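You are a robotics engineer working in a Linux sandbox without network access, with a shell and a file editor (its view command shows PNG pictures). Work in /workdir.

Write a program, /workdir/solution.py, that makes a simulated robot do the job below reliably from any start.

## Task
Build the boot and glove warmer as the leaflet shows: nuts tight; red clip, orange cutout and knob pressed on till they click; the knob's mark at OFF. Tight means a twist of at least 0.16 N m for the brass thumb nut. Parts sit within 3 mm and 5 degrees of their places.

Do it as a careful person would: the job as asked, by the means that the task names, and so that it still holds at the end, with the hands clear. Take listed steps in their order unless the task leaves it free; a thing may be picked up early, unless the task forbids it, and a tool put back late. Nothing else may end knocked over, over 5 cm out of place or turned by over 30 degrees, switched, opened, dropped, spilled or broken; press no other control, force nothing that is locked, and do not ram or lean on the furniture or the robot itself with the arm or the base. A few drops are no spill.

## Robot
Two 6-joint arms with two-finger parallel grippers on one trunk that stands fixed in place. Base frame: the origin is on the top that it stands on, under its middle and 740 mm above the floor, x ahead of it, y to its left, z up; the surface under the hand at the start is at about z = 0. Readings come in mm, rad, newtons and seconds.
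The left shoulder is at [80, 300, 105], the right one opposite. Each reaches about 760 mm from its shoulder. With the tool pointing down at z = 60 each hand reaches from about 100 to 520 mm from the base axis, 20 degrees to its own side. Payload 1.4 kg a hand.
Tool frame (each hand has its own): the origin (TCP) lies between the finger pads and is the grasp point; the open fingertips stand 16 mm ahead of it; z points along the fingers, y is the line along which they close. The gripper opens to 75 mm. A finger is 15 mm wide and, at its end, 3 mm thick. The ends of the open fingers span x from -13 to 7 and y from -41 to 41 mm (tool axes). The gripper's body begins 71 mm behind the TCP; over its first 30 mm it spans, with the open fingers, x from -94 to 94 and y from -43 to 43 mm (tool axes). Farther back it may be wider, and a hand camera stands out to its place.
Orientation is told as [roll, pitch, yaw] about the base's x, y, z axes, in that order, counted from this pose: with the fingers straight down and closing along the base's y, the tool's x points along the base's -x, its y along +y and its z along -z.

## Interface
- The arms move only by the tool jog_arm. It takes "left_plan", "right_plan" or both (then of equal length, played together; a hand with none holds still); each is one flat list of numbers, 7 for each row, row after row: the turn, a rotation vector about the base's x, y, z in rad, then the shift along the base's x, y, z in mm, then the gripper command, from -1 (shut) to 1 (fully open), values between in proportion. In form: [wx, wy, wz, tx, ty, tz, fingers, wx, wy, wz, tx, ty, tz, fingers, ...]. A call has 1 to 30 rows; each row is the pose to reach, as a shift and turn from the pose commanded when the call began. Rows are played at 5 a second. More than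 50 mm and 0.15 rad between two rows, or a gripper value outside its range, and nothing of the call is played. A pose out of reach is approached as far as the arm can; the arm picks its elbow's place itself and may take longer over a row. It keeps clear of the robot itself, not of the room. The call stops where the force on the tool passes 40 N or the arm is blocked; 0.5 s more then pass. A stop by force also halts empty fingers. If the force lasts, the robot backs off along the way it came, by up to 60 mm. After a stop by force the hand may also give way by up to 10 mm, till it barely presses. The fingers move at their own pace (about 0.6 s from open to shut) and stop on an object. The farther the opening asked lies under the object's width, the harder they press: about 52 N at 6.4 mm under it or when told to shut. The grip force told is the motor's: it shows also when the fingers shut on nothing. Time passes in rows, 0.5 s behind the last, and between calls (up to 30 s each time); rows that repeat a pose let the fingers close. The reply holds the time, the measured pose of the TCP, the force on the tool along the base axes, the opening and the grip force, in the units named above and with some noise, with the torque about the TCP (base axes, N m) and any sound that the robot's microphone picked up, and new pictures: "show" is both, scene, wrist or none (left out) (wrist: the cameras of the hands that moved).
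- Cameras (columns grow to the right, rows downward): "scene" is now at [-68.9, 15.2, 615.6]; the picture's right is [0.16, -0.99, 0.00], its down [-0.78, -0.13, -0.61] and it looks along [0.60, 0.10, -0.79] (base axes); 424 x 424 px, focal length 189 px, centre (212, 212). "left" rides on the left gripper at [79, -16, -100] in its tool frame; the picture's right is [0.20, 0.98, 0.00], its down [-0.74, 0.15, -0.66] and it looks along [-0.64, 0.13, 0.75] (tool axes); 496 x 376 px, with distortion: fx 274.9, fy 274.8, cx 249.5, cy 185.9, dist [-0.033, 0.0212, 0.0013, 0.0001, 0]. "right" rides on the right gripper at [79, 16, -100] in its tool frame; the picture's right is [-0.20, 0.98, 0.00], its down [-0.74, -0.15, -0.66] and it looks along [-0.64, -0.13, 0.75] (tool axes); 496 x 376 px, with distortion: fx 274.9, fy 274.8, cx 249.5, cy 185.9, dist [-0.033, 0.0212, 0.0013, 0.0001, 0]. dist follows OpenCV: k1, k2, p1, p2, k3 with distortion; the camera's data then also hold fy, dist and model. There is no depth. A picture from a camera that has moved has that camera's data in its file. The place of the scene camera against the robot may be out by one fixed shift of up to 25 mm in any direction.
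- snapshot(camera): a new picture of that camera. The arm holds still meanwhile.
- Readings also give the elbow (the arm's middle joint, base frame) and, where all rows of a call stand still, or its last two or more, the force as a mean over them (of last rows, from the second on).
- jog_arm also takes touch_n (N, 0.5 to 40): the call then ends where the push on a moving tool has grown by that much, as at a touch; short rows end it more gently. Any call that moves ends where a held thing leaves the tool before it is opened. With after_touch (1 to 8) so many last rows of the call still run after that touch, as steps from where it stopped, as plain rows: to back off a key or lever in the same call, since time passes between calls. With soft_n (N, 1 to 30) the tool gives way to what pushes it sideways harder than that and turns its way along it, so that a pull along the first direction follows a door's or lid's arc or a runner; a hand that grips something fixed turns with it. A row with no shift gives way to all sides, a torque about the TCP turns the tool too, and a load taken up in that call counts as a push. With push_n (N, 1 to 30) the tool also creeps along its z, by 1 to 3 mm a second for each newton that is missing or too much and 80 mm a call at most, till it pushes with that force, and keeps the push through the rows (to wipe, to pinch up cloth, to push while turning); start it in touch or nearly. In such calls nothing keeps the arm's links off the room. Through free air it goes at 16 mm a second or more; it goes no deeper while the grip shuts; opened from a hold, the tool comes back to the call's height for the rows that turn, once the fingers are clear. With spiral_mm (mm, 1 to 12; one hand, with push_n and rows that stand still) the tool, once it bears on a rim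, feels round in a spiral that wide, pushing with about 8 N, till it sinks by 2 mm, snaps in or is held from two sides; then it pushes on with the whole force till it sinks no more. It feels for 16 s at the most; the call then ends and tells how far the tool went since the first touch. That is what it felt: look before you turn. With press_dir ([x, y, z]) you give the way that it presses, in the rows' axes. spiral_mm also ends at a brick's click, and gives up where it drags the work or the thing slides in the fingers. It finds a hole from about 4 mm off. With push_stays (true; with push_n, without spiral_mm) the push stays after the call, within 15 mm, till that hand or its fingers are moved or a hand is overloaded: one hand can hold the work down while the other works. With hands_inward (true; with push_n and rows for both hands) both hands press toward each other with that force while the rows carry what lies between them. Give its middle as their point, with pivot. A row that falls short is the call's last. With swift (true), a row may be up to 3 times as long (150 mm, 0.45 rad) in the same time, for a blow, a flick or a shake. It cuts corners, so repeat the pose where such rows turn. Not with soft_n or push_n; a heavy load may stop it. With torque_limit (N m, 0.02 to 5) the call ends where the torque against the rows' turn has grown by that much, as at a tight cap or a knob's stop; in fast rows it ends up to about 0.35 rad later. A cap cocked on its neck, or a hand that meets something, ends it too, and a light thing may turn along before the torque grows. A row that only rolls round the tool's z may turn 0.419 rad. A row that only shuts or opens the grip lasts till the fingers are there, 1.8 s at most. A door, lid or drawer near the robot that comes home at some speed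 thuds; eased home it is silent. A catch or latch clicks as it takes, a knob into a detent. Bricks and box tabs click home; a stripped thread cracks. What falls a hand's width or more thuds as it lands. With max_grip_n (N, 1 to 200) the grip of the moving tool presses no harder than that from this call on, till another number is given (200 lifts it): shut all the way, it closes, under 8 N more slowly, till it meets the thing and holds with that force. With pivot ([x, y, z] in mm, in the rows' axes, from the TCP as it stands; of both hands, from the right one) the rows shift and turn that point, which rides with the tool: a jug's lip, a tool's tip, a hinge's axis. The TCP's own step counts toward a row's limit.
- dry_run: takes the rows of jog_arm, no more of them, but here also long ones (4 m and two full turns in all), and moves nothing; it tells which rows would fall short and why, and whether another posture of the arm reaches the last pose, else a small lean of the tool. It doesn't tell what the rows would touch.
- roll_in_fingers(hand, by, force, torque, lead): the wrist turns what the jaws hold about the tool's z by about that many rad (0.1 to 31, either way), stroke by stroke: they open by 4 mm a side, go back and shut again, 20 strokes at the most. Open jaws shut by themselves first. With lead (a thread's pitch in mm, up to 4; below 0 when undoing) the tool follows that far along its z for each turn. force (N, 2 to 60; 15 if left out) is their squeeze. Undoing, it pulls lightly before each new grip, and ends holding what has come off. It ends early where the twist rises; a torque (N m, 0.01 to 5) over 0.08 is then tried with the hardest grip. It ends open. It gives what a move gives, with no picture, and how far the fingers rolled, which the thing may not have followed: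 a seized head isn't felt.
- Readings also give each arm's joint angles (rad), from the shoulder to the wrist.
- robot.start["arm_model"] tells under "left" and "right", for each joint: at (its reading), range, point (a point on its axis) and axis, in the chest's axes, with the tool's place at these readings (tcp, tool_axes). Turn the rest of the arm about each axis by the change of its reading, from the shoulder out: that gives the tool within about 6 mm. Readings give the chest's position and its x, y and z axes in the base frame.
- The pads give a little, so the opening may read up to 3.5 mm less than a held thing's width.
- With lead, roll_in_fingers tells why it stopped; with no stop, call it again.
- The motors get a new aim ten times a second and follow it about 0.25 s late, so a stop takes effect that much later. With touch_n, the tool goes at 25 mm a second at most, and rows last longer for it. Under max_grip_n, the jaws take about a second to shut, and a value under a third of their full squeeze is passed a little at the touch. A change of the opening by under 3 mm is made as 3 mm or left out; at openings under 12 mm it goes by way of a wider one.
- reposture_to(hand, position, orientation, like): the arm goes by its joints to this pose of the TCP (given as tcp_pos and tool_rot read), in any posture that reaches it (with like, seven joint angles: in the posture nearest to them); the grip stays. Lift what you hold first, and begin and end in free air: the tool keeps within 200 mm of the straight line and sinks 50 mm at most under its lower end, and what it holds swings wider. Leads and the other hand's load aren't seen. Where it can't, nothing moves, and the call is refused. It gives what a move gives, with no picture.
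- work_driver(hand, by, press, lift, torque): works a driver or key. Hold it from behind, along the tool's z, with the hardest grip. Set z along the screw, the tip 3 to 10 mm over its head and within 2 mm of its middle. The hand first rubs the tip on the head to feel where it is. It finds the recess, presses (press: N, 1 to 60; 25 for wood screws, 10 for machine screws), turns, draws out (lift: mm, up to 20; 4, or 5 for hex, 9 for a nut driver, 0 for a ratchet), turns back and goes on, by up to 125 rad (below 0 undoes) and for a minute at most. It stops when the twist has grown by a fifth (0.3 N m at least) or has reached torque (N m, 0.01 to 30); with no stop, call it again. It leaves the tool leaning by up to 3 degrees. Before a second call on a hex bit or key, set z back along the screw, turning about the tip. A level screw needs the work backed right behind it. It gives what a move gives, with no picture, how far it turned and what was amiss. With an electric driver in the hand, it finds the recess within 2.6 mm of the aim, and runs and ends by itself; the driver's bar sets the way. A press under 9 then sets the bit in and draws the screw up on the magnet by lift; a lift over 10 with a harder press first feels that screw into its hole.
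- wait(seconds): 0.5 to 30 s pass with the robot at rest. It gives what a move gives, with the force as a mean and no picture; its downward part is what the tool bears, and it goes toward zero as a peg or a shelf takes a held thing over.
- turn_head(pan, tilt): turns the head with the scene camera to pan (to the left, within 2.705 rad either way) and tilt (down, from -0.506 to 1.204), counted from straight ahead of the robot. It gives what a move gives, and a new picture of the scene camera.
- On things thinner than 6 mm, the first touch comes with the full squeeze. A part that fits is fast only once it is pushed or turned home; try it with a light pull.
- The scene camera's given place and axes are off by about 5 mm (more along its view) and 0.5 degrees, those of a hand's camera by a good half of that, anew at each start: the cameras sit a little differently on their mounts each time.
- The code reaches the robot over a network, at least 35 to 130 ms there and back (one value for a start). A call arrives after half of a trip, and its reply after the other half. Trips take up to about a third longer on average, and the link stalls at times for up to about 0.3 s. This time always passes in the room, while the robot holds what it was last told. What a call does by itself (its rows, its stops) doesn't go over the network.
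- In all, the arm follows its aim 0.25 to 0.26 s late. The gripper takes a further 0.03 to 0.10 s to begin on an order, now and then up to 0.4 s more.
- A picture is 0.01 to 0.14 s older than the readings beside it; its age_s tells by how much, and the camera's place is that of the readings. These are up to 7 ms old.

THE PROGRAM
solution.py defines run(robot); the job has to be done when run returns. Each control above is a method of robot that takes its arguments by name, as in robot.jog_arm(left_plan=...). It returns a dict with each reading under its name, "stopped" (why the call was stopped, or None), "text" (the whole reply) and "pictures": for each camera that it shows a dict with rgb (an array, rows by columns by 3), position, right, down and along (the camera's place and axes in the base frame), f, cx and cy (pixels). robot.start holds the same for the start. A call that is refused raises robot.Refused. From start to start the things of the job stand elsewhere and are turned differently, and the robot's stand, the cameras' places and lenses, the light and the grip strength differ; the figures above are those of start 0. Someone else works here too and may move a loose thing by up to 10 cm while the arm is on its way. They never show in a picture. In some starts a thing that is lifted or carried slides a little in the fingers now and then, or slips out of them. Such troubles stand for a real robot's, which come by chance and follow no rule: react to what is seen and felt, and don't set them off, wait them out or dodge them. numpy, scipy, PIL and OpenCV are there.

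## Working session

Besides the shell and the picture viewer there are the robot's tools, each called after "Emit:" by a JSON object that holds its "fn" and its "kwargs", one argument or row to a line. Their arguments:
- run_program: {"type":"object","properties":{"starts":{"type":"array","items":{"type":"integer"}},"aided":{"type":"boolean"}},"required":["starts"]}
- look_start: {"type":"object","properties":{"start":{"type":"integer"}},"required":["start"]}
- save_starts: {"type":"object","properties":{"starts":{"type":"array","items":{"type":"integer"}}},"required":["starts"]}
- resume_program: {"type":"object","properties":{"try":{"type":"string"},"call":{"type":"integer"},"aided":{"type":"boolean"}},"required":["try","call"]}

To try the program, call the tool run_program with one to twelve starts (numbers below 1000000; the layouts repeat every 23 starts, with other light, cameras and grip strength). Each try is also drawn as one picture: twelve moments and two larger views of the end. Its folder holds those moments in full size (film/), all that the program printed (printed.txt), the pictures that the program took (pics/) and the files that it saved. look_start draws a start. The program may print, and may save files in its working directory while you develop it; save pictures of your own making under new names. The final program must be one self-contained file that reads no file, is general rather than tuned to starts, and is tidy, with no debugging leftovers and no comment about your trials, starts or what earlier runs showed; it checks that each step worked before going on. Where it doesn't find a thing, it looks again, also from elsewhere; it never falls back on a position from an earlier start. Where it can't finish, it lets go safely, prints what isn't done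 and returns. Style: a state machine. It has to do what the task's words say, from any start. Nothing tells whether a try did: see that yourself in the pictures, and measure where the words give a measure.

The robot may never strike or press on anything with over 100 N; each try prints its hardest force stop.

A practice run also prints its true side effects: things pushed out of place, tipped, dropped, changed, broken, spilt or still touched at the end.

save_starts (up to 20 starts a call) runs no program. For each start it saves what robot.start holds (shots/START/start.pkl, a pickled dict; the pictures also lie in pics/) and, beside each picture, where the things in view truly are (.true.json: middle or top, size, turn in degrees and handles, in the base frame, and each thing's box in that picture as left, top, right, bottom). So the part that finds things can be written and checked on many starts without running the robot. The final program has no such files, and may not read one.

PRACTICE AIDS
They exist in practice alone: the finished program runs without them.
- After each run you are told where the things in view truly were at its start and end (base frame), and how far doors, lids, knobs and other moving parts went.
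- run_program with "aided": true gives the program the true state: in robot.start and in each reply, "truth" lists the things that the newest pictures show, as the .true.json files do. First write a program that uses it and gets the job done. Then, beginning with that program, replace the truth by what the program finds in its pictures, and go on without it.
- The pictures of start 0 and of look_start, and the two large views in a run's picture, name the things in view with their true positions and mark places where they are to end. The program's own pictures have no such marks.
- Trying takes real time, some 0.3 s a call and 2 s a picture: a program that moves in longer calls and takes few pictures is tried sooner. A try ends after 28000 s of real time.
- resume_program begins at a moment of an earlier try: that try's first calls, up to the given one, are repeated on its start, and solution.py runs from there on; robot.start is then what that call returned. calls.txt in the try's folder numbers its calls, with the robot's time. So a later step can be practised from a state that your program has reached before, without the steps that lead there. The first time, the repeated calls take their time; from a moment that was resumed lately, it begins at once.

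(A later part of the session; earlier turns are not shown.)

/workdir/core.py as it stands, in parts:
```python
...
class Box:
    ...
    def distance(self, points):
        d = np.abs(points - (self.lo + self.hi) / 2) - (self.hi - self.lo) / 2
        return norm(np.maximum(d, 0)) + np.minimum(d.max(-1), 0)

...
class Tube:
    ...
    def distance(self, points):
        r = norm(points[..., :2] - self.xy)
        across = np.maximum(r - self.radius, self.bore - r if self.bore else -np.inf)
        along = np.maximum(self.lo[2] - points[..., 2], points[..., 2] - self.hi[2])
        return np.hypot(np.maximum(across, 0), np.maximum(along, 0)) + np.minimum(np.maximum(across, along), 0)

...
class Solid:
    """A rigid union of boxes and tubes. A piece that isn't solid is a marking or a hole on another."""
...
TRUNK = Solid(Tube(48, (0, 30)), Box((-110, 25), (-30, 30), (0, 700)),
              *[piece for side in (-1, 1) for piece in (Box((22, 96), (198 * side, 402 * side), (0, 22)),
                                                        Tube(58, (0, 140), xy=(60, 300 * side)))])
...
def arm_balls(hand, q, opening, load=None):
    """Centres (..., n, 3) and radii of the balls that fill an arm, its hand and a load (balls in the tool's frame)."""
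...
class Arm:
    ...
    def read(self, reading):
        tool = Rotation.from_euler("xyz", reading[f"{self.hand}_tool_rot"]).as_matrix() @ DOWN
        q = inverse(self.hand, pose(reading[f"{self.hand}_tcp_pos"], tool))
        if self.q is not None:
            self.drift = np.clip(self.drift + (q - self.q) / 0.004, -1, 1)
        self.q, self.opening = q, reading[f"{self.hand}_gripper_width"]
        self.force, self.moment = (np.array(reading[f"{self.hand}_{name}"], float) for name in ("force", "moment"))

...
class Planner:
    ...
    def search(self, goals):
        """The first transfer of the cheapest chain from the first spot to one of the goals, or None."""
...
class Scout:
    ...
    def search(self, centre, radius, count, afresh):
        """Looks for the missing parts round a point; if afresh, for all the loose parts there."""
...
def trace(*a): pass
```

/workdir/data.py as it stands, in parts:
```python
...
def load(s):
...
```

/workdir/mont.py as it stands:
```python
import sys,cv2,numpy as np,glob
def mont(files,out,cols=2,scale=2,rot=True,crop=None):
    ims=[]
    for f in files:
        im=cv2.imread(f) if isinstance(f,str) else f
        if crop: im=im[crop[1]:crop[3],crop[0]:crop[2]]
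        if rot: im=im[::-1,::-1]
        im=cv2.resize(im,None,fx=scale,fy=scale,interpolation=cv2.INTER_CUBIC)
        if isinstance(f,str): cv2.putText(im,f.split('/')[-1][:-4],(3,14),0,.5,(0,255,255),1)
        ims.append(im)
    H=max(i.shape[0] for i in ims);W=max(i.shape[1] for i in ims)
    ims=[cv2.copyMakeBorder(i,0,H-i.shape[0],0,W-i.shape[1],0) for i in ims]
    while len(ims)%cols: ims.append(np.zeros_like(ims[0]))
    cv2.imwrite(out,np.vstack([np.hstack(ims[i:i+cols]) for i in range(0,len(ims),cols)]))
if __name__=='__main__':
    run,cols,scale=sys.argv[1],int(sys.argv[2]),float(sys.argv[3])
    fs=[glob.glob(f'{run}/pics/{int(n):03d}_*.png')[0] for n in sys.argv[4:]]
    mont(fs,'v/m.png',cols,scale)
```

View /workdir/runs/018_start11/film.png

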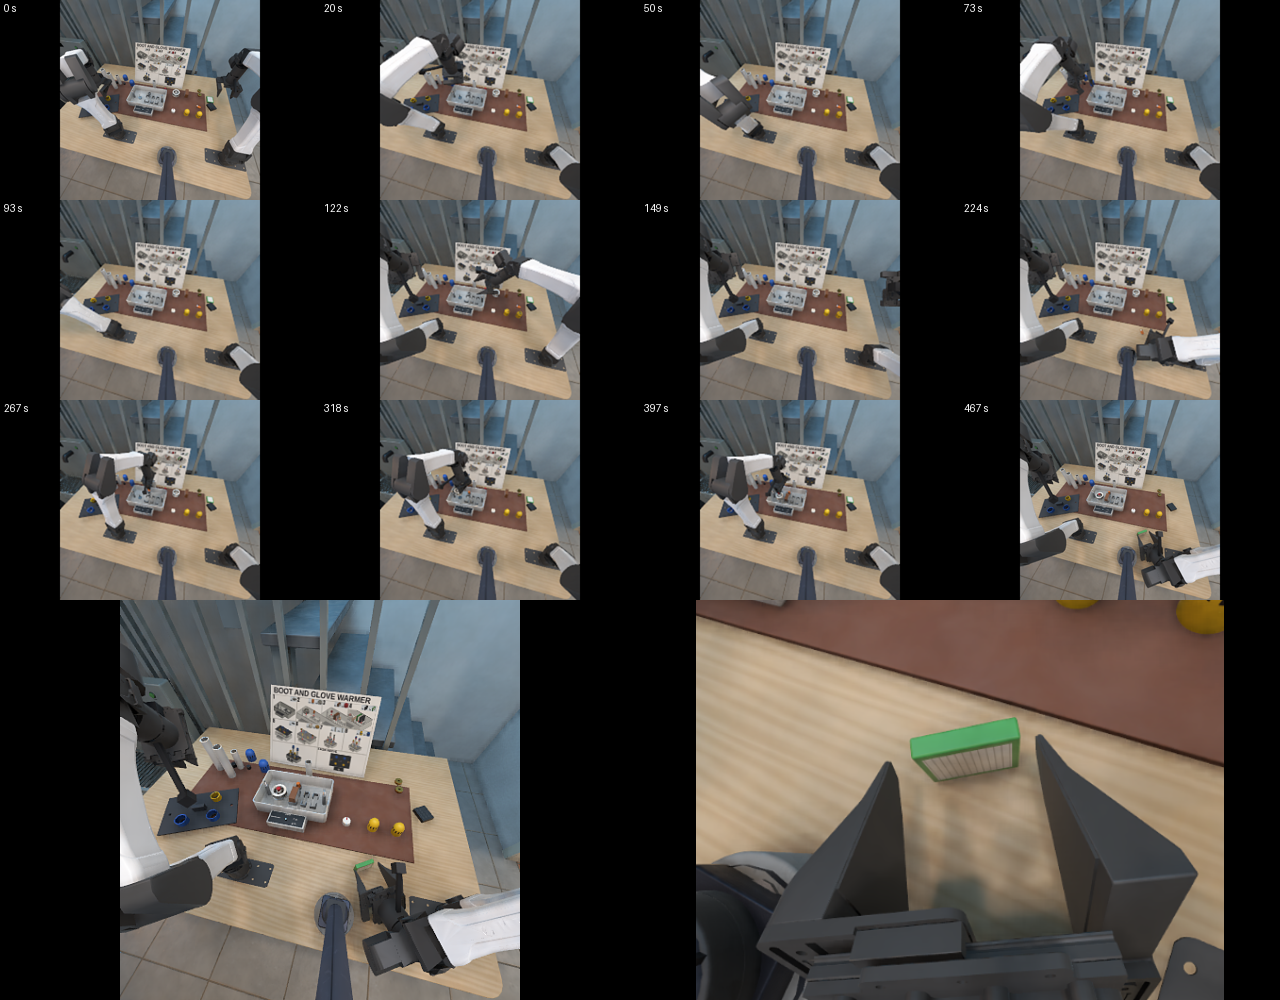

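```bash
cd /workdir && cat s1.py | head -40; cat > s3.py <<'EOF'
from data import *
def stops(run):
    out=[]
    f=open(f'runs/{run}/trace.pkl','rb');L=[]
    while True:
        try:L.append(pickle.load(f))
        except EOFError:break
    calls=open(f'runs/{run}/calls.txt').read().splitlines()
    return L,calls
post=Solid(*TRUNK.pieces[:2])
def feat(h,q,op=75):
    c,r=arm_balls(h,q,op);d=post.distance(c)-r;k=d.argmin()
    own=Solid(*TRUNK.pieces[2:]);d2=(own.distance(c)-r)[6:]
    return f'post {d.min():.0f} ball {k}/{len(r)} at {c[k].round()} r{r[k]}  own {d2.min():.0f} ball {d2.argmin()+6}'
import re
for run in ('018_start11','018_start8','018_start19','017_start18','015_start14'):
    L,calls=stops(run)
    for n,fn,h,aim,rows,q,bias,part,force in L:
        if np.abs(rows[-1]-q).max()>.06 and part is None or np.abs(rows[-1]-q).max()>.12:
            print(run,n,fn,h,q,feat(h,q),'|',feat(h,rows[-1])[:8])
EOF
python3 s3.py | cut -c1-200 | awk '!(($1=="018_start11")&&(NR>3&&NR<15))' | head -40
```

```text
from data import *
import re
D=pickle.load(open(glob.glob('runs/016*/dry.pkl')[0],'rb'))
free=[];hit=[]
for h,q,t in D:
    m=re.search(r'\(row (\d+): the arm would meet',t)
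    first=re.search(r'row (\d+)',t)
    k=int(first.group(1))-1 if first else len(q)
    if m and int(m.group(1))-1==k and k>3: hit.append((h,q[k],q[k-1]))
    free+=[(h,x) for x in q[3:k]]
print(len(free),len(hit))
def feats(h,q):
    c,r=arm_balls(h,q,75);T=forward(h,q);b=base_of(h)
    col=Tube(58,(0,140),xy=b[:2]).distance(c)-r
    post=Solid(*TRUNK.pieces[:2]).distance(c)-r
    loc=carry(inv(T),c);n=len(c)
    groups=dict(fore=np.arange(n)<6,fing=(loc[:,2]>-60)&(np.arange(n)>=6),body=(loc[:,2]<=-60)&(np.arange(n)>=6)&(np.arange(n)<n-22),cam=(np.arange(n)>=n-22)&(np.arange(n)<n-4),wrist=np.arange(n)>=n-4)
    groups['fore'][:2]=False
    return np.array([col[g].min() for g in groups.values()]+[post[2:].min(),norm(at(T)[:2]-b[:2]),T[2,3]])
if __name__=='__main__':
    F=np.array([feats(*x) for x in free]);H=np.array([feats(h,q) for h,q,_ in hit]);P=np.array([feats(h,q) for h,_,q in hit])
    print('fore fing body cam wrist post r z')
    print('free min',np.percentile(F,[0,.5,2],axis=0).round())
    o=np.argsort(-H[:,:5].min(1))
    for i in o:
        if H[i,5]>30: print(H[i].round(),P[i,:5].min().round(),hit[i][1].round(1))
    h,q='right',np.array([1.1,-.7,2.8,.1,.2,.1]);print(feats(h,q).round())
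018_start11 232 follow right [ 2.05 -0.21  2.74  0.57 -0.87  1.62] post 27 ball 116/184 at [ 22. -84.  35.] r11.8125  own 6 ball 150 | post 34 
018_start11 233 follow right [ 2.05 -0.21  2.74  0.57 -0.87  1.62] post 27 ball 116/184 at [ 22. -83.  35.] r11.8125  own 6 ball 150 | post 38 
018_start11 234 follow right [ 2.05 -0.21  2.74  0.57 -0.87  1.62] post 26 ball 116/184 at [ 22. -83.  35.] r11.8125  own 6 ball 150 | post 38 
018_start11 246 follow right [ 2.05 -0.21  2.74  0.57 -0.87  1.61] post 27 ball 116/184 at [ 21. -83.  35.] r11.8125  own 6 ball 150 | post 38 
018_start11 247 follow right [ 2.05 -0.21  2.74  0.58 -0.87  1.61] post 27 ball 116/184 at [ 22. -83.  36.] r11.8125  own 6 ball 150 | post 38 
018_start8 514 follow left [-0.1   0.11  1.84  1.18 -0.02 -1.21] post 208 ball 1/184 at [109. 295. 367.] r70.0  own 169 ball 152 | post 204
018_start8 621 follow left [-0.75  0.33  1.58  1.22 -0.02 -1.4 ] post 158 ball 1/184 at [137. 229. 355.] r70.0  own 233 ball 152 | post 163
018_start8 713 press left [-0.24 -0.01  1.53  1.21  0.36  0.64] post 201 ball 1/184 at [ 78. 296. 369.] r70.0  own 190 ball 175 | post 201
018_start8 740 press left [-0.86  0.03  1.76  1.16  0.75 -1.87] post 149 ball 3/184 at [160. 183. 371.] r55.0  own 195 ball 142 | post 148
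018_start8 741 press left [-0.87  0.03  1.77  1.15  0.75 -1.87] post 149 ball 3/184 at [159. 183. 371.] r55.0  own 194 ball 142 | post 148
018_start8 742 press left [-0.87  0.04  1.76  1.16  0.75 -1.87] post 148 ball 3/184 at [160. 181. 371.] r55.0  own 194 ball 142 | post 147
018_start8 820 press left [-0.15 -0.03  1.46  1.19  0.07  0.1 ] post 202 ball 1/184 at [ 72. 298. 369.] r70.0  own 174 ball 175 | post 203
018_start19 397 travel left [ 0.06 -0.31  1.87  1.3  -0.   -1.67] post 197 ball 1/184 at [ -0. 297. 357.] r70.0  own 144 ball 108 | post 169
018_start19 568 follow left [-0.46  0.2   1.72  1.22  0.01 -0.91] post 188 ball 1/184 at [126. 267. 364.] r70.0  own 171 ball 163 | post 192
018_start19 603 travel right [0.89 0.48 1.21 1.42 0.03 1.92] post 133 ball 1/184 at [ 149. -190.  340.] r70.0  own 258 ball 142 | post 137
018_start19 605 follow right [ 0.9   0.45  1.34  1.31 -0.    1.91] post 133 ball 1/184 at [ 144. -194.  343.] r70.0  own 253 ball 142 | post 135
018_start19 606 grip right [ 0.9   0.45  1.35  1.31 -0.01  1.91] post 133 ball 1/184 at [ 143. -195.  343.] r70.0  own 253 ball 142 | post 135
018_start19 607 follow right [0.88 0.64 1.07 1.45 0.03 1.14] post 130 ball 1/184 at [ 173. -164.  317.] r70.0  own 261 ball 150 | post 129
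018_start19 608 grip right [0.88 0.64 1.07 1.45 0.03 1.14] post 130 ball 1/184 at [ 173. -164.  317.] r70.0  own 261 ball 150 | post 129
018_start19 609 follow right [0.9  0.44 1.35 1.31 0.   1.92] post 134 ball 1/184 at [ 143. -197.  344.] r70.0  own 253 ball 142 | post 136
018_start19 611 grip right [ 0.89  0.44  1.35  1.31 -0.    1.92] post 134 ball 1/184 at [ 143. -197.  344.] r70.0  own 255 ball 142 | post 136
018_start19 612 follow right [0.87 0.63 1.07 1.45 0.04 1.16] post 130 ball 1/184 at [ 173. -165.  318.] r70.0  own 263 ball 150 | post 130
018_start19 613 grip right [0.87 0.63 1.07 1.45 0.04 1.16] post 130 ball 1/184 at [ 173. -165.  318.] r70.0  own 263 ball 150 | post 130
018_start19 614 follow right [0.89 0.44 1.35 1.32 0.   1.92] post 135 ball 1/184 at [ 144. -197.  344.] r70.0  own 256 ball 142 | post 137
018_start19 616 grip right [ 0.89  0.44  1.36  1.3  -0.    1.93] post 135 ball 1/184 at [ 143. -198.  344.] r70.0  own 257 ball 142 | post 137
018_start19 617 follow right [0.87 0.62 1.09 1.44 0.04 1.16] post 131 ball 1/184 at [ 172. -167.  320.] r70.0  own 264 ball 150 | post 130
018_start19 618 grip right [0.87 0.62 1.08 1.44 0.04 1.16] post 131 ball 1/184 at [ 172. -167.  320.] r70.0  own 264 ball 150 | post 130
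018_start19 619 follow right [ 0.89  0.44  1.35  1.31 -0.    1.93] post 135 ball 1/184 at [ 144. -197.  344.] r70.0  own 256 ball 142 | post 137
018_start19 621 grip right [ 0.89  0.44  1.36  1.3  -0.    1.93] post 135 ball 1/184 at [ 143. -198.  344.] r70.0  own 256 ball 142 | post 137
018_start19 622 follow right [0.87 0.62 1.09 1.43 0.04 1.17] post 130 ball 1/184 at [ 171. -167.  320.] r70.0  own 264 ball 150 | post 130
018_start19 623 grip right [0.87 0.62 1.09 1.44 0.03 1.16] post 130 ball 1/184 at [ 171. -167.  320.] r70.0  own 263 ball 150 | post 130
018_start19 624 follow right [0.89 0.45 1.34 1.32 0.   1.92] post 134 ball 1/184 at [ 144. -196.  343.] r70.0  own 255 ball 142 | post 137
018_start19 626 grip right [ 0.89  0.44  1.36  1.31 -0.    1.93] post 135 ball 1/184 at [ 143. -198.  344.] r70.0  own 257 ball 142 | post 137
018_start19 627 follow right [0.87 0.62 1.09 1.44 0.04 1.16] post 131 ball 1/184 at [ 171. -168.  320.] r70.0  own 264 ball 150 | post 130
018_start19 628 grip right [0.87 0.62 1.09 1.44 0.04 1.16] post 131 ball 1/184 at [ 172. -168.  320.] r70.0  own 264 ball 150 | post 130
018_start19 629 follow right [0.89 0.44 1.36 1.31 0.   1.92] post 135 ball 1/184 at [ 143. -197.  344.] r70.0  own 256 ball 142 | post 137
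018_start19 631 grip right [0.89 0.43 1.37 1.3  0.   1.93] post 136 ball 1/184 at [ 143. -199.  345.] r70.0  own 257 ball 142 | post 137
018_start19 634 follow right [0.89 0.44 1.36 1.31 0.   1.93] post 135 ball 1/184 at [ 143. -198.  344.] r70.0  own 256 ball 142 | post 137
018_start19 636 grip right [0.89 0.43 1.37 1.3  0.   1.93] post 135 ball 1/184 at [ 142. -199.  345.] r70.0  own 256 ball 142 | post 137
018_start19 637 follow right [0.87 0.61 1.09 1.43 0.03 1.16] post 130 ball 1/184 at [ 170. -168.  321.] r70.0  own 263 ball 150 | post 130
```

```bash
cd /workdir && cat > sb.py <<'EOF'
"""dev: the lines before each setback.  sb.py run [before] [after]"""
import sys,re
L=[l.rstrip() for l in open(f'/workdir/runs/{sys.argv[1]}/log.txt') if not re.search('trim|== ',l)]
b=int(sys.argv[2]) if len(sys.argv)>2 else 4;a=int(sys.argv[3]) if len(sys.argv)>3 else 0
M=[]
for l in L:
    l=re.sub(r'"(left|right) joints allow[^"]*",? ?','',l);l=re.sub(r'\s+',' ',l).replace('[ ','[')
    if M and re.match(r' ?\d+ \[view \d+\]$',M[-1]) and not l.startswith('Setback'): M[-1]+=re.sub(r'^ ?\d+','',l)
    else: M.append(l)
show=sorted({j for i,l in enumerate(M) if l.startswith('Setback') for j in range(max(0,i-b),min(len(M),i+a+1))})
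for k,j in enumerate(show): print(('\n' if k and j!=show[k-1]+1 else '')+M[j][:210])
EOF
python3 sb.py 018_start19 3 2
```

```text
 366 [view 170] hold 0.93 86 [-0.1 4.3 0.1 1.2 -0.1 1.4]
 368 down [-0.4 0.8 -0.2 -0.1 -1.8 -2.9]
 369 STOP ["right hand out of reach, approached as far as the arm can: row 1 (row 1: the arm would meet the robot's body; short by 7.0 mm and 0.017 rad)", ] [1.9 -0.2 2.7 0.5 -0.7 1.8] [1.9 -0.2 2.7 0.5 -0.7 1.
Setback: the right arm was stopped: out of reach
 371 heater right c7.5 w56 t45>40 [-200. -166. 28.]>[-205. -165. 0.] hold[-20. -0. 36.]
 384 [view 177] hold 0.91 86 [-0. 4.3 0.1 1.1 -0.1 1.3]

 390 [view 182] near ['2694/0.74/0.87', '2895/0.83/0.85', '2908/0.83/0.85', '2862/0.80/0.85', '1342/0.44/0.48', '1842/0.52/0.82'] [-0.2 0.7 0. 1.6 -1.3 0. ]
 390 heater left c3.4 w24 t8>8 [-205. -166. 0.]>[0. 5. 12.] hold[3. -0. 40.]
 401 [view 187] near ['-0/0.87/-0.16', '-0/0.87/-0.16', '-0/0.87/-0.16', '0/0.18/0.00', '0/0.10/0.31', '0/0.17/0.04'] [-0. -0.3 0.1 0.5 -0.2 -0.4]
Setback: the heater isn't where it was
 406 [view 190] [view 193]
 417 [view 195] [view 199]
 430 [view 201] found 5 views [('heater', array([-204., -165., 20.]))]
 430 heater left c3.8 w24 t8>8 [-204. -165. 0.]>[0. 5. 12.] hold[3. -0. 40.]
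 442 [view 206] near ['-0/0.88/-0.18', '-0/0.88/-0.18', '-0/0.88/-0.18', '0/0.08/0.01', '0/0.10/0.38', '0/0.31/0.22'] [-0.2 0.3 0.3 -0.3 -0.6 -0.3]
Setback: the heater isn't where it was
 449 [view 210] [view 212]
 457 [view 214] [view 218]

 478 found 6 views [('heater', array([-204., -165., 20.]))]
 478 heater left c3.8 w24 t0>0 [-204. -165. 0.]>[0. 5. 12.] hold[-2. -0. 40.]
 492 [view 229] near ['-0/0.88/-0.02', '-0/0.88/-0.02', '-0/0.88/-0.02', '0/0.16/0.02', '0/0.10/0.42', '0/0.11/0.01'] [0. 0.1 -0.2 0.2 -0.4 -0.1]
Setback: the heater isn't where it was
 496 [view 232] [view 234]
 504 [view 236] [view 239]
 515 [view 241] found 5 views [('heater', array([-204., -165., 20.]))]
 515 heater left c3.9 w24 t0>0 [-204. -165. 0.]>[0. 5. 12.] hold[-2. -0. 34.]
 528 [view 246] near ['-0/0.89/-0.06', '-0/0.89/-0.06', '-0/0.70/-0.17', '-0/0.29/-0.01', '0/0.07/0.38', '0/0.10/0.10'] [0.2 0.1 -0.3 0.4 -0.2 -0.1]
Setback: the heater isn't where it was
 531 [view 249] [view 251]
 538 [view 253] [view 256]

 584 hold 0.71 94 [0.3 -1.5 -0.3 -1. 0.6 0.3]
 584 slid 0.89 42 [0.1 -28.4 -0.1 -21.3 -0.1 0. ]
 588 STOP ['left hand out of reach, approached as far as the arm can: row 14 (row 14: joint 4 at its end (1 is at the shoulder); short by 7.0 mm and 0.035 rad)', ] [-0.9 0.8 1.1 1.6 0.4 -0.6] [-0.9 0.8 1.1 1.6 
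Setback: the left arm was stopped: out of reach
 589 heater left c7.4 w56 t9>36 [-0. -16. 27.]>[-220. -30. 0.] hold[-25. -0. 43.]
 598 [view 282] hold 0.96 42 [0.1 -0.3 -0.1 -0.6 -0.1 0.3]

 780 closed 15.7 14 [0.3 0.3 0.2 -0.4 0.5 -0.2]
 781 [view 396] hold 0.62 317 [-0.1 0.3 0. 0.6 0.2 -0.7]
 785 STOP ['stopped in row 7 (left hand): the held thing left the tool; the commanded pose is now the measured one'] [-0.6 0.3 1.4 1.3 -0.1 -0.9] [0.1 -0.3 1.9 1.3 -0. -1.7]
Setback: the left arm was stopped: stopped in row 7 (left hand): the held thing left the tool; the commanded pose is now the measured one
 789 [view 402] [view 405]
 799 [view 407] found 3 views [('deck', array([-23., 264., 22.]))]

Fitted the knob.
 894 thumb nut right c6.1 w30 t12>38 [77. -431. 4.]>[-3. 93. 72.] hold[-8. -0. 21.]
 900 [view 464] near ['-0/0.64/-0.13', '-0/0.63/-0.02', '-0/0.65/-0.03', '0/0.51/0.11', '0/0.26/0.03', '0/0.44/0.16'] [0.2 0.3 0.2 -2.1 -0.1 -0.1]
Setback: the thumb nut isn't where it was
 908 [view 468] [view 470]
 917 [view 472] found 3 views [('thumb nut', array([76., -435., 12.]))]

Fitted the yellow nozzle.
 1947 blue nozzle left c4.5 w40 t30>30 [69. 212. 6.]>[42. 37. 206.] hold[12. -0. 25.]
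 1956 [view 1063] near ['-0/0.13/-1.00', '-0/0.17/-0.98', '-0/0.15/-1.00', '-0/0.10/-0.95', '-0/0.16/-0.94'] [-0.1 0. 0. -0.3 -0.3 -0. ]
Setback: the blue nozzle isn't where it was
 1959 [view 1066] [view 1068]
 1972 [view 1071] found 3 views [('blue nozzle', array([144., 118., 26.]))]
```

```bash
cd /workdir && awk '$1>=560 && $1<=660' runs/018_start19/log.txt | grep -v "trim\|==" | cut -c1-170 | sed 's/  */ /g' | head -70; python3 vw.py 018_start19 187 229 464 h=70 size=300 cols=6 raw=1
```

```text
 567 [view 266]
 567 near ['2541/0.80/0.64', '2541/0.80/0.64', '2435/0.77/0.64', '1200/0.41/0.48', '0/0.21/0.36', '0/0.35/0.54'] [ 0.8 0.7 -0.1 -0.5 -0.5 -0.4]
 573 closed 55.2 56 [ 0.2 -0. 0. 0.4 -1.5 -0.5]
 575 [view 272]
 575 hold 0.86 95 [ 0. -2. -0.1 -1.2 0.3 0.2]
 579 [view 274]
 579 case 0.76 602 [-0.1 -0.1 0. 0. -0. 0.1] sight 0.76 645
 579 hold 0.85 95 [ 0.2 -1.8 0. -1.1 0.1 0.4]
 584 [view 277]
 584 case 0.75 567 [-0.1 -0. -0. 0. 0. 0.1] sight 0.74 600
 584 hold 0.71 94 [ 0.3 -1.5 -0.3 -1. 0.6 0.3]
 584 slid 0.89 42 [ 0.1 -28.4 -0.1 -21.3 -0.1 0. ]
 588 STOP ['left hand out of reach, approached as far as the arm can: row 14 (row 14: joint 4 at its end (1 is at the shoulder); short by 7.0 mm and 0.035 rad)', "left j
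 589 heater left c7.4 w56 t9>36 [ -0. -16. 27.]>[-220. -30. 0.] hold[-25. -0. 43.]
 598 [view 282]
 598 hold 0.96 42 [ 0.1 -0.3 -0.1 -0.6 -0.1 0.3]
 601 down [-0.9 0.3 0.3 1.6 -2. 1.1]
 604 [view 288]
 604 near ['-0/0.08/-0.05', '-0/0.23/-0.37', '-0/0.24/-0.37', '2940/0.85/0.89', '1369/0.41/0.55', '0/0.29/0.86'] [ 0. 0. -0.8 -10.1 -16.3 -0. ]
 604 heater left c3.6 w24 t15>15 [-231. -44. -0.]>[ 0. 5. 12.] hold[ 6. -0. 33.]
 610 [view 291]
 610 near ['419/0.85/0.11', '419/0.85/0.11', '250/0.79/0.07', '0/0.21/0.20', '0/0.16/0.29', '0/0.08/0.18'] [ 1.1 -0.5 1. 0.3 0.7 -0.3]
 615 closed 23.4 24 [0.1 0. 0.1 0.2 0.1 0.3]
 617 [view 297]
 617 hold 0.71 75 [ 0.5 -0.4 -0.3 -1.3 0.2 -0.2]
 617 slid 0.84 75 [ 0.4 0.6 -0.4 -0.9 0.1 -0.8]
 621 [view 299]
 621 case 0.71 681 [ 0.1 -0.1 0. 0.2 -0. -0.1] sight 0.71 690
 621 hold 0.85 76 [ 0.1 0.3 0.3 0. -0.2 0. ]
 626 [view 302]
 626 case 0.69 617 [ 0.1 -0.1 0. 0.1 -0. -0.1] sight 0.68 622
 626 hold 0.81 76 [ 0.1 0.1 0.2 -0.4 -0.2 0.4]
 629 hover [ 0.1 0.3 -0. -0.6 0.8 19.4] [0. 0. 0.]
 632 seek [-0.2 0.1 -0.4 -1. 0.3 15.7] [-1.3 0.4 2.5]
 632 [view 305]
 632 case 0.68 612 [ 0. -0.1 0.1 0.1 -0. -0.1] sight 0.67 614
 632 hold 0.9 76 [ 0. 0.3 0.3 -0.1 -0.2 -0.1]
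 632 touching [-0.2 0.1 -0.5 -1.3 -0.5 16.1]
 636 hover [ 0.2 0.4 0.1 -1.6 0.9 19.5] [0. 0. 0.]
 639 seek [-0.1 0.3 -0.2 -0.5 -0.2 10.6] [ 0.6 -0.1 -0.5]
 641 lower [-0.2 0.1 0.1 0.1 -0.7 1. ] [ 0.7 1.1 -1.8]
 643 lower [-0.2 0.1 0.3 0.5 -0.9 0.5] [ 3.5 -2.5 3.1]
 645 push 4 [-0.1 0.2 0.3 0.3 -0.6 0.1] [ 1.5 -1. 4.1] []
 646 push 8 [-0.1 0.2 0.4 -0.1 -0.7 -0.4] [ 2.2 -0.3 6.5] []
 648 eased [-0. -0. 0.2 0.7 -0.8 0.6] [-1.3 2.3 -0.1]
 651 [view 316]
 651 case 0.67 673 [ 0. -0.1 0. 0.1 -0. -0.1] sight 0.67 682
 651 seating 0.83 101 [0.2 0.1 0.4 0.1 0.1 0.1]
 651 red clip left c5.0 w16 t15>15 [111. -98. 6.]>[ 0. 62. 50.] hold[ 1. -0. 22.]
 656 [view 319]
 656 near ['0/0.00/0.00', '0/0.00/0.00', '0/1.00/0.00', '0/0.00/0.00'] [-0. 0. -0. 0. 0. 0.]
```

View /workdir/v/m.png

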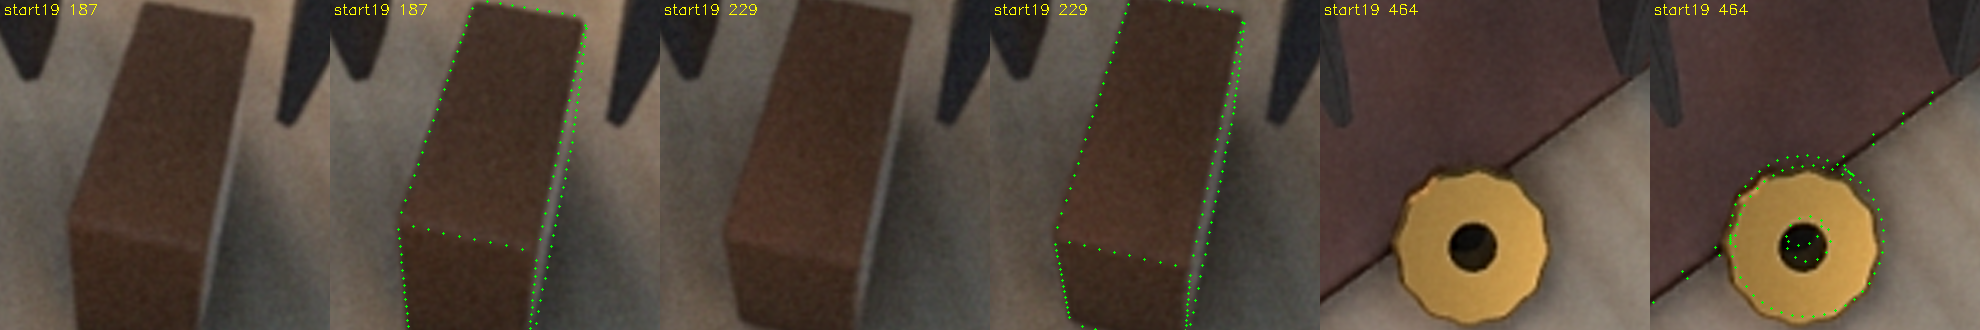

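```bash
cd /workdir && python3 vw.py 018_start19 274 277 282 h=85 size=300 cols=6 raw=1; grep -h "slid" runs/018_start*/log.txt | wc -l; for s in 0 6 7 8 9 10 11 12 13 16 19 21; do grep -B2 -h " slid" runs/018_start$s/log.txt | grep -v "^--\|case" | sed 's/  */ /g' | awk -v s=$s '/view/{v=$3} /hold/{h=$3" "$4} /slid/{print s,v,h,"->",$0}'; done | cut -c1-100
```

```text
18
8 216] 0.73 75 ->  422 slid 0.93 44 [-0.1 17.4 0.1 8.9 -0.3 6.9]
8 391] 0.64 47 ->  771 slid 0.77 47 [-0.2 -0. 0. -1.6 0.2 -0.1]
8 640] 0.62 79 ->  1300 slid 0.76 80 [-0. 0.2 -0. 0.1 0.3 3.5]
8 808] 0.22 60 ->  1572 slid 0.82 55 [-0. 0.2 -0. -2.8 0.3 -0.6]
9  0.51 22 ->  248 slid 0.71 21 [-0.1 0.2 0. -0.4 -0.4 -0.7]
9  0.78 81 ->  339 slid 0.91 80 [ 1. 1.4 0.1 -0.2 -1. 0.6]
9 581] 0.51 129 ->  1179 slid 0.68 128 [-0.3 0.2 0.1 -0.6 0.7 -2.1]
10 476] 0.46 104 ->  988 slid 0.68 109 [ 0.5 1.2 0.4 -4.3 -0.9 5. ]
11 147] 0.26 265 ->  313 slid 0.63 273 [-0.4 0.1 0.1 4.7 0.1 0.6]
12 143] 0.31 269 ->  311 slid 0.7 267 [-0. -0.2 -0. -1.6 -0.1 -3.7]
12 223] 0.78 78 ->  450 slid 0.95 80 [ 0.8 -4.5 -0.4 -5.3 -0.6 1.9]
12 578] 0.73 83 ->  1201 slid 0.83 82 [-0.6 0.5 0.1 -1.1 0.8 0.3]
19  0.71 94 ->  584 slid 0.89 42 [ 0.1 -28.4 -0.1 -21.3 -0.1 0. ]
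19 297] 0.71 75 ->  617 slid 0.84 75 [ 0.4 0.6 -0.4 -0.9 0.1 -0.8]
19 297] 0.58 48 ->  871 slid 0.8 48 [ 0.3 -0.1 -0. -0.8 -0.2 0.1]
21  0.62 62 ->  1027 slid 0.84 67 [ 0.6 6. -0.1 1.6 -0.3 -0.9]
21 657] 0.71 66 ->  1265 slid 0.84 66 [-0.8 -0.1 0.1 -1.3 0.2 -0.3]
21 657] 0.59 39 ->  1507 slid 0.88 39 [ 0. 0. 0. -0.4 -0.3 -2.4]
```

View /workdir/v/m.png

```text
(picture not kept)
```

```bash
cd /workdir && sed -n '/^class View/,/^class Calibration/p' src/d_view.py
```

```text
class View:
    """A picture with the pose of its camera; for a hand's camera also the hand and its joint angles."""

    def __init__(self, picture, camera, hand=None, q=None, drift=None, tool=None, opening=0.0):
        self.rgb, self.camera, self.hand, self.q, self.drift = picture["rgb"], camera, hand, q, drift
        self.focal = np.array([picture["f"], picture.get("fy", picture["f"])], float)
        self.centre = np.array([picture["cx"], picture["cy"]], float)
        self.lens = np.array(picture.get("dist", np.zeros(5)), float)
        self.size = np.array(self.rgb.shape[1::-1])
        self.opening, self.fingers = opening, None if tool is None else hand_solid(opening)
        self.tool_in_camera = None if tool is None else inv(camera) @ tool
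        self.sighting = None

    @property
    def eye(self):
        return at(self.camera)

    @property
    def tool(self):
        return self.camera @ self.tool_in_camera

    def project(self, points):
        """Pixels of points; those behind the camera or far to its side land outside the picture."""
        local = (points - self.eye) @ axes(self.camera)
        flat = local[..., :2] / np.maximum(local[..., 2:], np.maximum(norm(local[..., :2])[..., None] / 3, 1e-3))
        x, y, r2 = flat[..., 0], flat[..., 1], (flat ** 2).sum(-1)
        k1, k2, p1, p2, k3 = self.lens
        skew = np.stack([2 * p1 * x * y + p2 * (r2 + 2 * x * x), p1 * (r2 + 2 * y * y) + 2 * p2 * x * y], -1)
        return (flat * (1 + r2 * (k1 + r2 * (k2 + r2 * k3)))[..., None] + skew) * self.focal + self.centre

    def rays(self, pixels):
        pixels = np.asarray(pixels, float)
        flat = cv2.undistortPoints(((pixels - self.centre) / self.focal).reshape(-1, 1, 2), np.eye(3), self.lens)
        return unit(np.c_[flat[:, 0], np.ones(len(flat))] @ axes(self.camera).T).reshape(pixels.shape[:-1] + (3,))

    def on_plane(self, pixels, height):
        rays = self.rays(pixels)
        return self.eye + rays * (height - self.eye[2]) / np.minimum(rays[..., 2:], -1e-3)

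    def framed(self, pixels, border=3):
        return ((pixels > border) & (pixels < self.size - 1 - border)).all(-1)

    def shows(self, points, others=()):
        """Which points are in the picture and hidden neither by the hand nor by the other (solid, pose) pairs."""
        seen = self.framed(self.project(points))
        for solid, T, slack in [(s, T, 0.1) for s, T in others] + (
                [(self.fingers, self.tool, -1.0)] if self.fingers else []):
            if seen.any():
                back = inv(T)
                seen[seen] = ~solid.hides(carry(back, points[seen]), carry(back, [self.eye])[0], slack)
        return seen

    @property
    def grid(self):
        """The middles of the picture's blocks of 2 x 2 pixels."""
        return 2.0 * np.dstack(np.indices(self.size[::-1] // 2)[::-1]) + 0.5

    @cached_property
    def open_to_view(self):
        """For each block, whether it is well clear of the hand."""
        back, rays = inv(self.tool), self.rays(self.grid[::2, ::2])
        hidden = self.fingers.hides(carry(back, self.eye + 400 * rays.reshape(-1, 3)), carry(back, [self.eye])[0], -3.0)
        return ~hidden.reshape(rays.shape[:2]).repeat(2, 0).repeat(2, 1)

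    @property
    @lru_cache(6)
    def slopes(self):
        smooth = cv2.GaussianBlur(self.rgb.astype(np.float32), (0, 0), 0.6)
        return cv2.Scharr(smooth, -1, 1, 0, scale=1 / 32), cv2.Scharr(smooth, -1, 0, 1, scale=1 / 32)

    @cached_property
    def grain(self):
        """The slope that mere noise has in this picture."""
        return max(0.8, float(np.median(np.sqrt((self.slopes[0][::4, ::4] ** 2).mean(-1)))))

    @property
    @lru_cache(1)
    def edge_maps(self):
        """Blurred edge strength for each of eight directions."""
        maps = []
        for angle in np.arange(8) * np.pi / 8:
            across = np.sqrt(((self.slopes[0] * np.cos(angle) + self.slopes[1] * np.sin(angle)) ** 2).mean(-1))
            along = np.sqrt(((self.slopes[1] * np.cos(angle) - self.slopes[0] * np.sin(angle)) ** 2).mean(-1))
            strength = np.clip((across - along - self.grain) / (4 * self.grain), 0, 1).astype(np.float32)
            maps.append(cv2.GaussianBlur(strength, (0, 0), 2.0) - cv2.GaussianBlur(strength, (0, 0), 9.0))
        return np.array(maps)

    def edge_samples(self, solid, T, others=()):
        """Points, pixels and picture normals of a solid's visible edges, with their rates and blurs across them."""
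        points, tangents, blurs = solid.edges(carry(inv(T), [self.eye])[0])
        points, tangents = carry(T, points), tangents @ axes(T).T
        seen = self.shows(points, others)
        points, tangents, blurs = points[seen], tangents[seen], blurs[seen]
        pixels = self.project(points)
        rates = (self.project(points[:, None] + 0.01 * np.eye(3)) - pixels[:, None]) * 100
        along = unit(np.einsum("nk,nkj->nj", tangents, rates))
        normals = np.c_[-along[:, 1], along[:, 0]]
        rates = np.einsum("nkj,nj->nk", rates, normals)
        return points, pixels, normals, rates, blurs * norm(rates)[:, None]

    def outline(self, things, T, others=()):
        """The edge samples of (solid, pose) pairs that share the frame T."""
        placed = [(solid, T @ local) for solid, local in things]
        found = [self.edge_samples(*thing, [*others, *placed[:k], *placed[k + 1:]]) for k, thing in enumerate(placed)]
        return [np.vstack(column) for column in zip(*found)]

    def edge_scores(self, pixels, normals):
        """How well sets of edge samples lie on the picture's edges."""
        spots = np.clip(pixels + 0.5, 0, self.size - 1).astype(int)
        return (self.edge_maps[direction_of(normals), spots[..., 1], spots[..., 0]] * self.framed(pixels, 0)).mean(-1)

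    def edge_peaks(self, pixels, normals, reach):
        """Offsets and weights of the three strongest edges across each sample."""
        steps = np.arange(-reach - 0.5, reach + 0.6, 0.5)
        grid = (pixels[:, None] + normals[:, None] * steps[:, None]).astype(np.float32)
        slope = sum(cv2.remap(s, grid[..., 0], grid[..., 1], cv2.INTER_CUBIC) * normals[:, k, None, None]
                    for k, s in enumerate(self.slopes))
        slope = np.sqrt((slope ** 2).mean(-1))
        before, here, after = slope[:, :-2], slope[:, 1:-1], slope[:, 2:]
        peaks = np.where((here > before) & (here >= after), here, 0)
        offsets = steps[1:-1] + 0.25 * (before - after) / np.minimum(before - 2 * here + after, -1e-6)
        best = np.argsort(-peaks, 1)[:, :3]
        peaks, offsets = np.take_along_axis(peaks, best, 1), np.take_along_axis(offsets, best, 1)
        weights = np.clip((peaks / self.grain - 1.5) / 4, 0, 1) * np.sqrt(peaks / np.maximum(peaks[:, :1], 1e-6))
        return np.where(peaks > 0, offsets, 0), weights


@dataclass
class Fit:
    T: np.ndarray
    info: np.ndarray      # what the pictures tell about a nudge of T
    support: float = 0.0  # share of the edge samples that lie on an edge of the picture
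    even: float = 0.0     # the same, but long edges don't outvote short ones that run another way
    count: int = 0


def fit_edges(views, things, T, info, others=(), reaches=(4, 2, 1.5), start=None):
    """Fits the frame that some (solid, pose) pairs share to the edges in the views.

    T is the expected pose and info the inverse covariance of its nudge. The search begins at start, or at T.
    """
    current = T if start is None else start
    for reach in reaches:
        found = []
        for view in views:
            points, pixels, normals, rates, blurs = view.outline(things, current, others)
            if len(points):
                found.append((np.c_[np.cross(points - at(current), rates), rates], blurs, direction_of(normals),
                              *view.edge_peaks(pixels, normals, reach)))
        if not found:
            return Fit(current, np.zeros((6, 6)))
        rows, blurs, directions, offsets, weights = (np.concatenate(column) for column in zip(*found))
        step, so_far = np.zeros(6), gap(T, current)
        for spread in np.geomspace(reach / 2, max(0.45, reach / 6), 6):
            misses = offsets - (rows @ step)[:, None]
            likely = weights * np.exp(-0.5 * misses ** 2 / (spread ** 2 + blurs ** 2))
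            share = likely / (likely.sum(1, keepdims=True) + 0.25) / (1 + (blurs / max(spread, 0.7)) ** 2)
            seen = rows.T @ (rows * share.sum(1, keepdims=True))
            step = np.linalg.solve(seen + info, rows.T @ (share * offsets).sum(1) - info @ so_far)
        current = nudged(current, step)
    misses = offsets - (rows @ step)[:, None]
    hits = (weights * np.exp(-0.5 * misses ** 2 / (0.5 + blurs ** 2))).max(1)
    even = np.average(hits, weights=1 / (np.bincount(directions)[directions] + 8))
    return Fit(current, seen, float(hits.mean()), float(even), len(rows))


def certainty(turns, shifts, rot=np.eye(3)):
    """Inverse covariance of a nudge from its standard deviations (degrees, mm) along the axes rot."""
    both = np.kron(np.eye(2), rot)
    return both @ np.diag(np.r_[rad(np.broadcast_to(turns, 3)), np.broadcast_to(shifts, 3)] ** -2.0) @ both.T


def lever(arm):
    """Turns a nudge about one point into the same nudge about a point that lies arm further."""
    out = np.eye(6)
    out[3:, :3] = np.cross(np.eye(3), arm).T
    return out


def best_starts(view, things, T, poses, others=(), count=3):
    """Of some poses near T, a few unlike ones in which the things' edges fall best on the picture's."""
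    points, _, normals, *_ = view.outline(things, T, others)
    if len(points) < 10:
        return []
    pick = np.linspace(0, len(points) - 1, min(len(points), 150)).astype(int)
    points, normals = carry(inv(T), points[pick]), normals[pick]
    scores = np.concatenate([view.edge_scores(view.project(carry(some, points)), normals)
                             for some in np.array_split(poses, len(poses) // 1000 + 1)])
    poses = poses[np.argsort(-scores)[:100]]
    pixels, starts = view.project(carry(poses, points)), []
    while len(poses) and len(starts) < count:
        starts.append(poses[0])
        unlike = norm(pixels - pixels[0]).mean(1) > 3.5
        poses, pixels = poses[unlike], pixels[unlike]
    return starts


def scan_camera(view, things, span):
    """Camera poses, turned by up to span pixels, from which the fixtures' edges fall best on the picture's."""
    _, pixels, normals, *_ = view.outline(things, HERE)
    if len(pixels) < 60:
        return []
    pick = np.linspace(0, len(pixels) - 1, min(len(pixels), 350)).astype(int)
    pans = np.stack(np.meshgrid(*[np.arange(-span, span + 1, 3.0)] * 2), -1).reshape(-1, 2) / view.focal
    flat, ranked = (pixels[pick] - view.centre) / view.focal, []
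    for roll, zoom in itertools.product(rad([-4, -2, 0, 2, 4]), (0.94, 1, 1.06)):
        rots = turn(np.c_[pans[:, 1], -pans[:, 0], np.full(len(pans), roll)])
        local = np.c_[flat.mean(0) + (flat - flat.mean(0)) * zoom, np.ones(len(flat))] @ rots
        scores = view.edge_scores(local[..., :2] / local[..., 2:] * view.focal + view.centre, normals[pick])
        ranked.append((scores.max(), pose(view.eye / zoom, axes(view.camera) @ rots[scores.argmax()])))
    return [camera for _, camera in sorted(ranked, key=lambda entry: -entry[0])[:5]]


# ---------------------------------------------------------------- self-calibration

class Calibration:
```

```bash
cd /workdir && for s in 8 13; do echo "=== $s"; python3 sb.py 018_start$s 3 1 | grep -v STOP | cut -c1-180; done
```

```text
=== 8
 472 dust filter right c8.0 w56 t37>53 [-187. -259. 6.]>[-205. -210. 0.] hold[25. 0. 37.]
 486 [view 241] near ['5565/0.92/0.99', '5560/0.92/0.99', '5573/0.91/0.99', '0/0.33/0.48', '5458/0.89/1.00', '0/0.33/0.43'] [0.1 0.5 -0.2 0.3 0.8 0.3]
Setback: the right arm was stopped: out of reach
 490 dust filter left c8.3 w56 t38>53 [-227. -281. 7.]>[-205. -135. 0.] hold[25. 0. 37.]

 602 [view 300] near ['738/0.91/0.21', '738/0.91/0.21', '739/0.91/0.21', '1901/0.71/1.00', '-0/0.32/-0.16', '1419/0.49/1.00'] [9.8 14.9 -0.5 -10.9 7.7 2.7]
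 602 charcoal filter left c3.3 w56 t10>8 [-216. -144. 3.]>[0. -72. 12.] hold[3. 0. 40.]
 613 [view 304] near ['-0/0.40/-0.02', '-0/0.39/-0.11', '-0/0.55/-0.11', '2317/0.82/0.99', '0/0.34/0.02', '2021/0.78/0.94'] [-23.2 -28.1 0.4 20.6 -16.5 1.6]
Setback: the charcoal filter has moved
 613 charcoal filter left c3.4 w56 t19>0 [-196. -161. 4.]>[0. -72. 12.] hold[-2. -0. 40.]
 616 [view 306] near ['2167/0.41/0.79', '2377/0.38/0.88', '2151/0.41/0.78', '5432/0.83/1.00', '0/0.15/0.92', '3824/0.58/1.00'] [13.3 13.3 0.8 -9.6 9.6 -4.3]
Setback: the charcoal filter has moved
 616 charcoal filter left c3.4 w56 t7>8 [-205. -151. -0.]>[0. -72. 12.] hold[-6. 0. 40.]
 619 [view 308] near ['1005/0.90/0.24', '1005/0.90/0.24', '1046/0.90/0.25', '1521/0.60/0.63', '-0/0.17/-0.01', '2191/0.79/1.00'] [-84.4 29.7 -16.4 -8.1 -27.1 28.9]
Setback: the charcoal filter has moved
 626 [view 312] [view 314]
=== 13
 194 [view 82] near ['782/0.79/0.71', '783/0.79/0.71', '564/0.54/0.66', '0/0.37/0.21', '669/0.76/0.62', '320/0.42/0.46'] [0.6 1. -0. -0.8 -0.6 0.1]
 194 orange cutout right c9.4 w16 t39>53 [-204. -220. 8.]>[-130. -285. 6.] hold[19. -0. 29.]
 201 [view 84] near ['0/0.47/0.20', '757/0.82/0.74', '756/0.82/0.75', '537/0.65/0.72', '759/0.83/0.74', '224/0.48/0.46'] [-0.3 -0.5 0. -4.7 2.6 -0.2]
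Setback: the orange cutout has moved
 203 orange cutout right c9.5 w16 t38>53 [-209. -218. 8.]>[-190. -210. 0.] hold[19. -0. 29.]

Fitted the red clip.
 400 dust filter right c5.0 w56 t30>30 [16. -444. 0.]>[0. -36. 12.] hold[16. -0. 40.]
 408 [view 203] near ['0/0.92/0.00', '0/0.92/0.00', '-0/0.57/-0.12', '-0/0.47/-0.15', '-0/0.27/-0.21', '-0/0.54/-0.17'] [0.1 -0.3 -1.1 -0.9 -0.5 0.2]
Setback: the dust filter isn't where it was
 412 [view 206] [view 208]
 420 [view 210] found 3 views [('dust filter', array([16., -445., 23.]))]
 420 dust filter right c5.0 w56 t30>30 [16. -445. -0.]>[0. -36. 12.] hold[16. -0. 40.]
 426 [view 213] near ['0/0.94/0.01', '0/0.94/0.01', '0/0.93/0.01', '0/0.48/0.08', '-0/0.23/-0.57', '-0/0.49/-0.11'] [0.2 -0.2 1. -0.6 -0.3 0.2]
Setback: the dust filter isn't where it was
 431 [view 216] [view 218]
 438 [view 220] found 3 views [('dust filter', array([17., -445., 23.]))]
 438 dust filter right c5.1 w56 t30>30 [17. -445. 0.]>[0. -36. 12.] hold[15. -0. 35.]
 446 [view 223] near ['0/0.92/0.00', '0/0.93/0.00', '0/0.92/0.00', '-0/0.31/-0.11', '-0/0.41/-0.33', '-0/0.10/-0.49'] [0.1 -0.3 -0. -1.1 0.1 0.2]
Setback: the dust filter isn't where it was
 451 [view 226] [view 229]
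 463 [view 231] found 3 views [('dust filter', array([18., -439., 30.]))]
 463 dust filter right c5.6 w56 t50>30 [23. -432. 8.]>[0. -36. 12.] hold[16. -0. 40.]
 469 [view 234] near ['-0/0.45/-0.49', '-0/0.40/-0.51', '-0/0.36/-0.39', '0/0.44/0.11', '-0/0.39/-0.64', '218/0.47/0.49'] [14.3 -85.5 44.5 47.8 18.7 25.6]
Setback: the dust filter has moved
 469 dust filter right c8.3 w12 t53>38 [71. -413. 34.]>[-205. -210. 0.] hold[-22. -0. 33.]
 473 [view 237] near ['0/0.41/0.14', '304/0.60/0.42', '173/0.51/0.35', '261/0.51/0.36', '-0/0.51/-0.27', '170/0.54/0.35'] [-0.3 -0.3 -4.7 2.1 -7.9 0. ]
 479 closed 0.0 12 [0. 0. 0. 0. 0.4 -1.1]
Setback: the grasp on the dust filter failed
 482 dust filter right c7.9 w12 t52>38 [73. -421. 34.]>[-205. -210. 0.] hold[-22. -0. 33.]
 486 [view 246] near ['-0/0.29/-0.77', '161/0.37/0.54', '-0/0.33/-0.13', '0/0.29/0.35', '1759/0.61/0.88', '0/0.30/0.43'] [81.5 38. -48.2 -27.6 -1.8 -21.4]
Setback: the dust filter has moved
 493 [view 249] [view 252]
```

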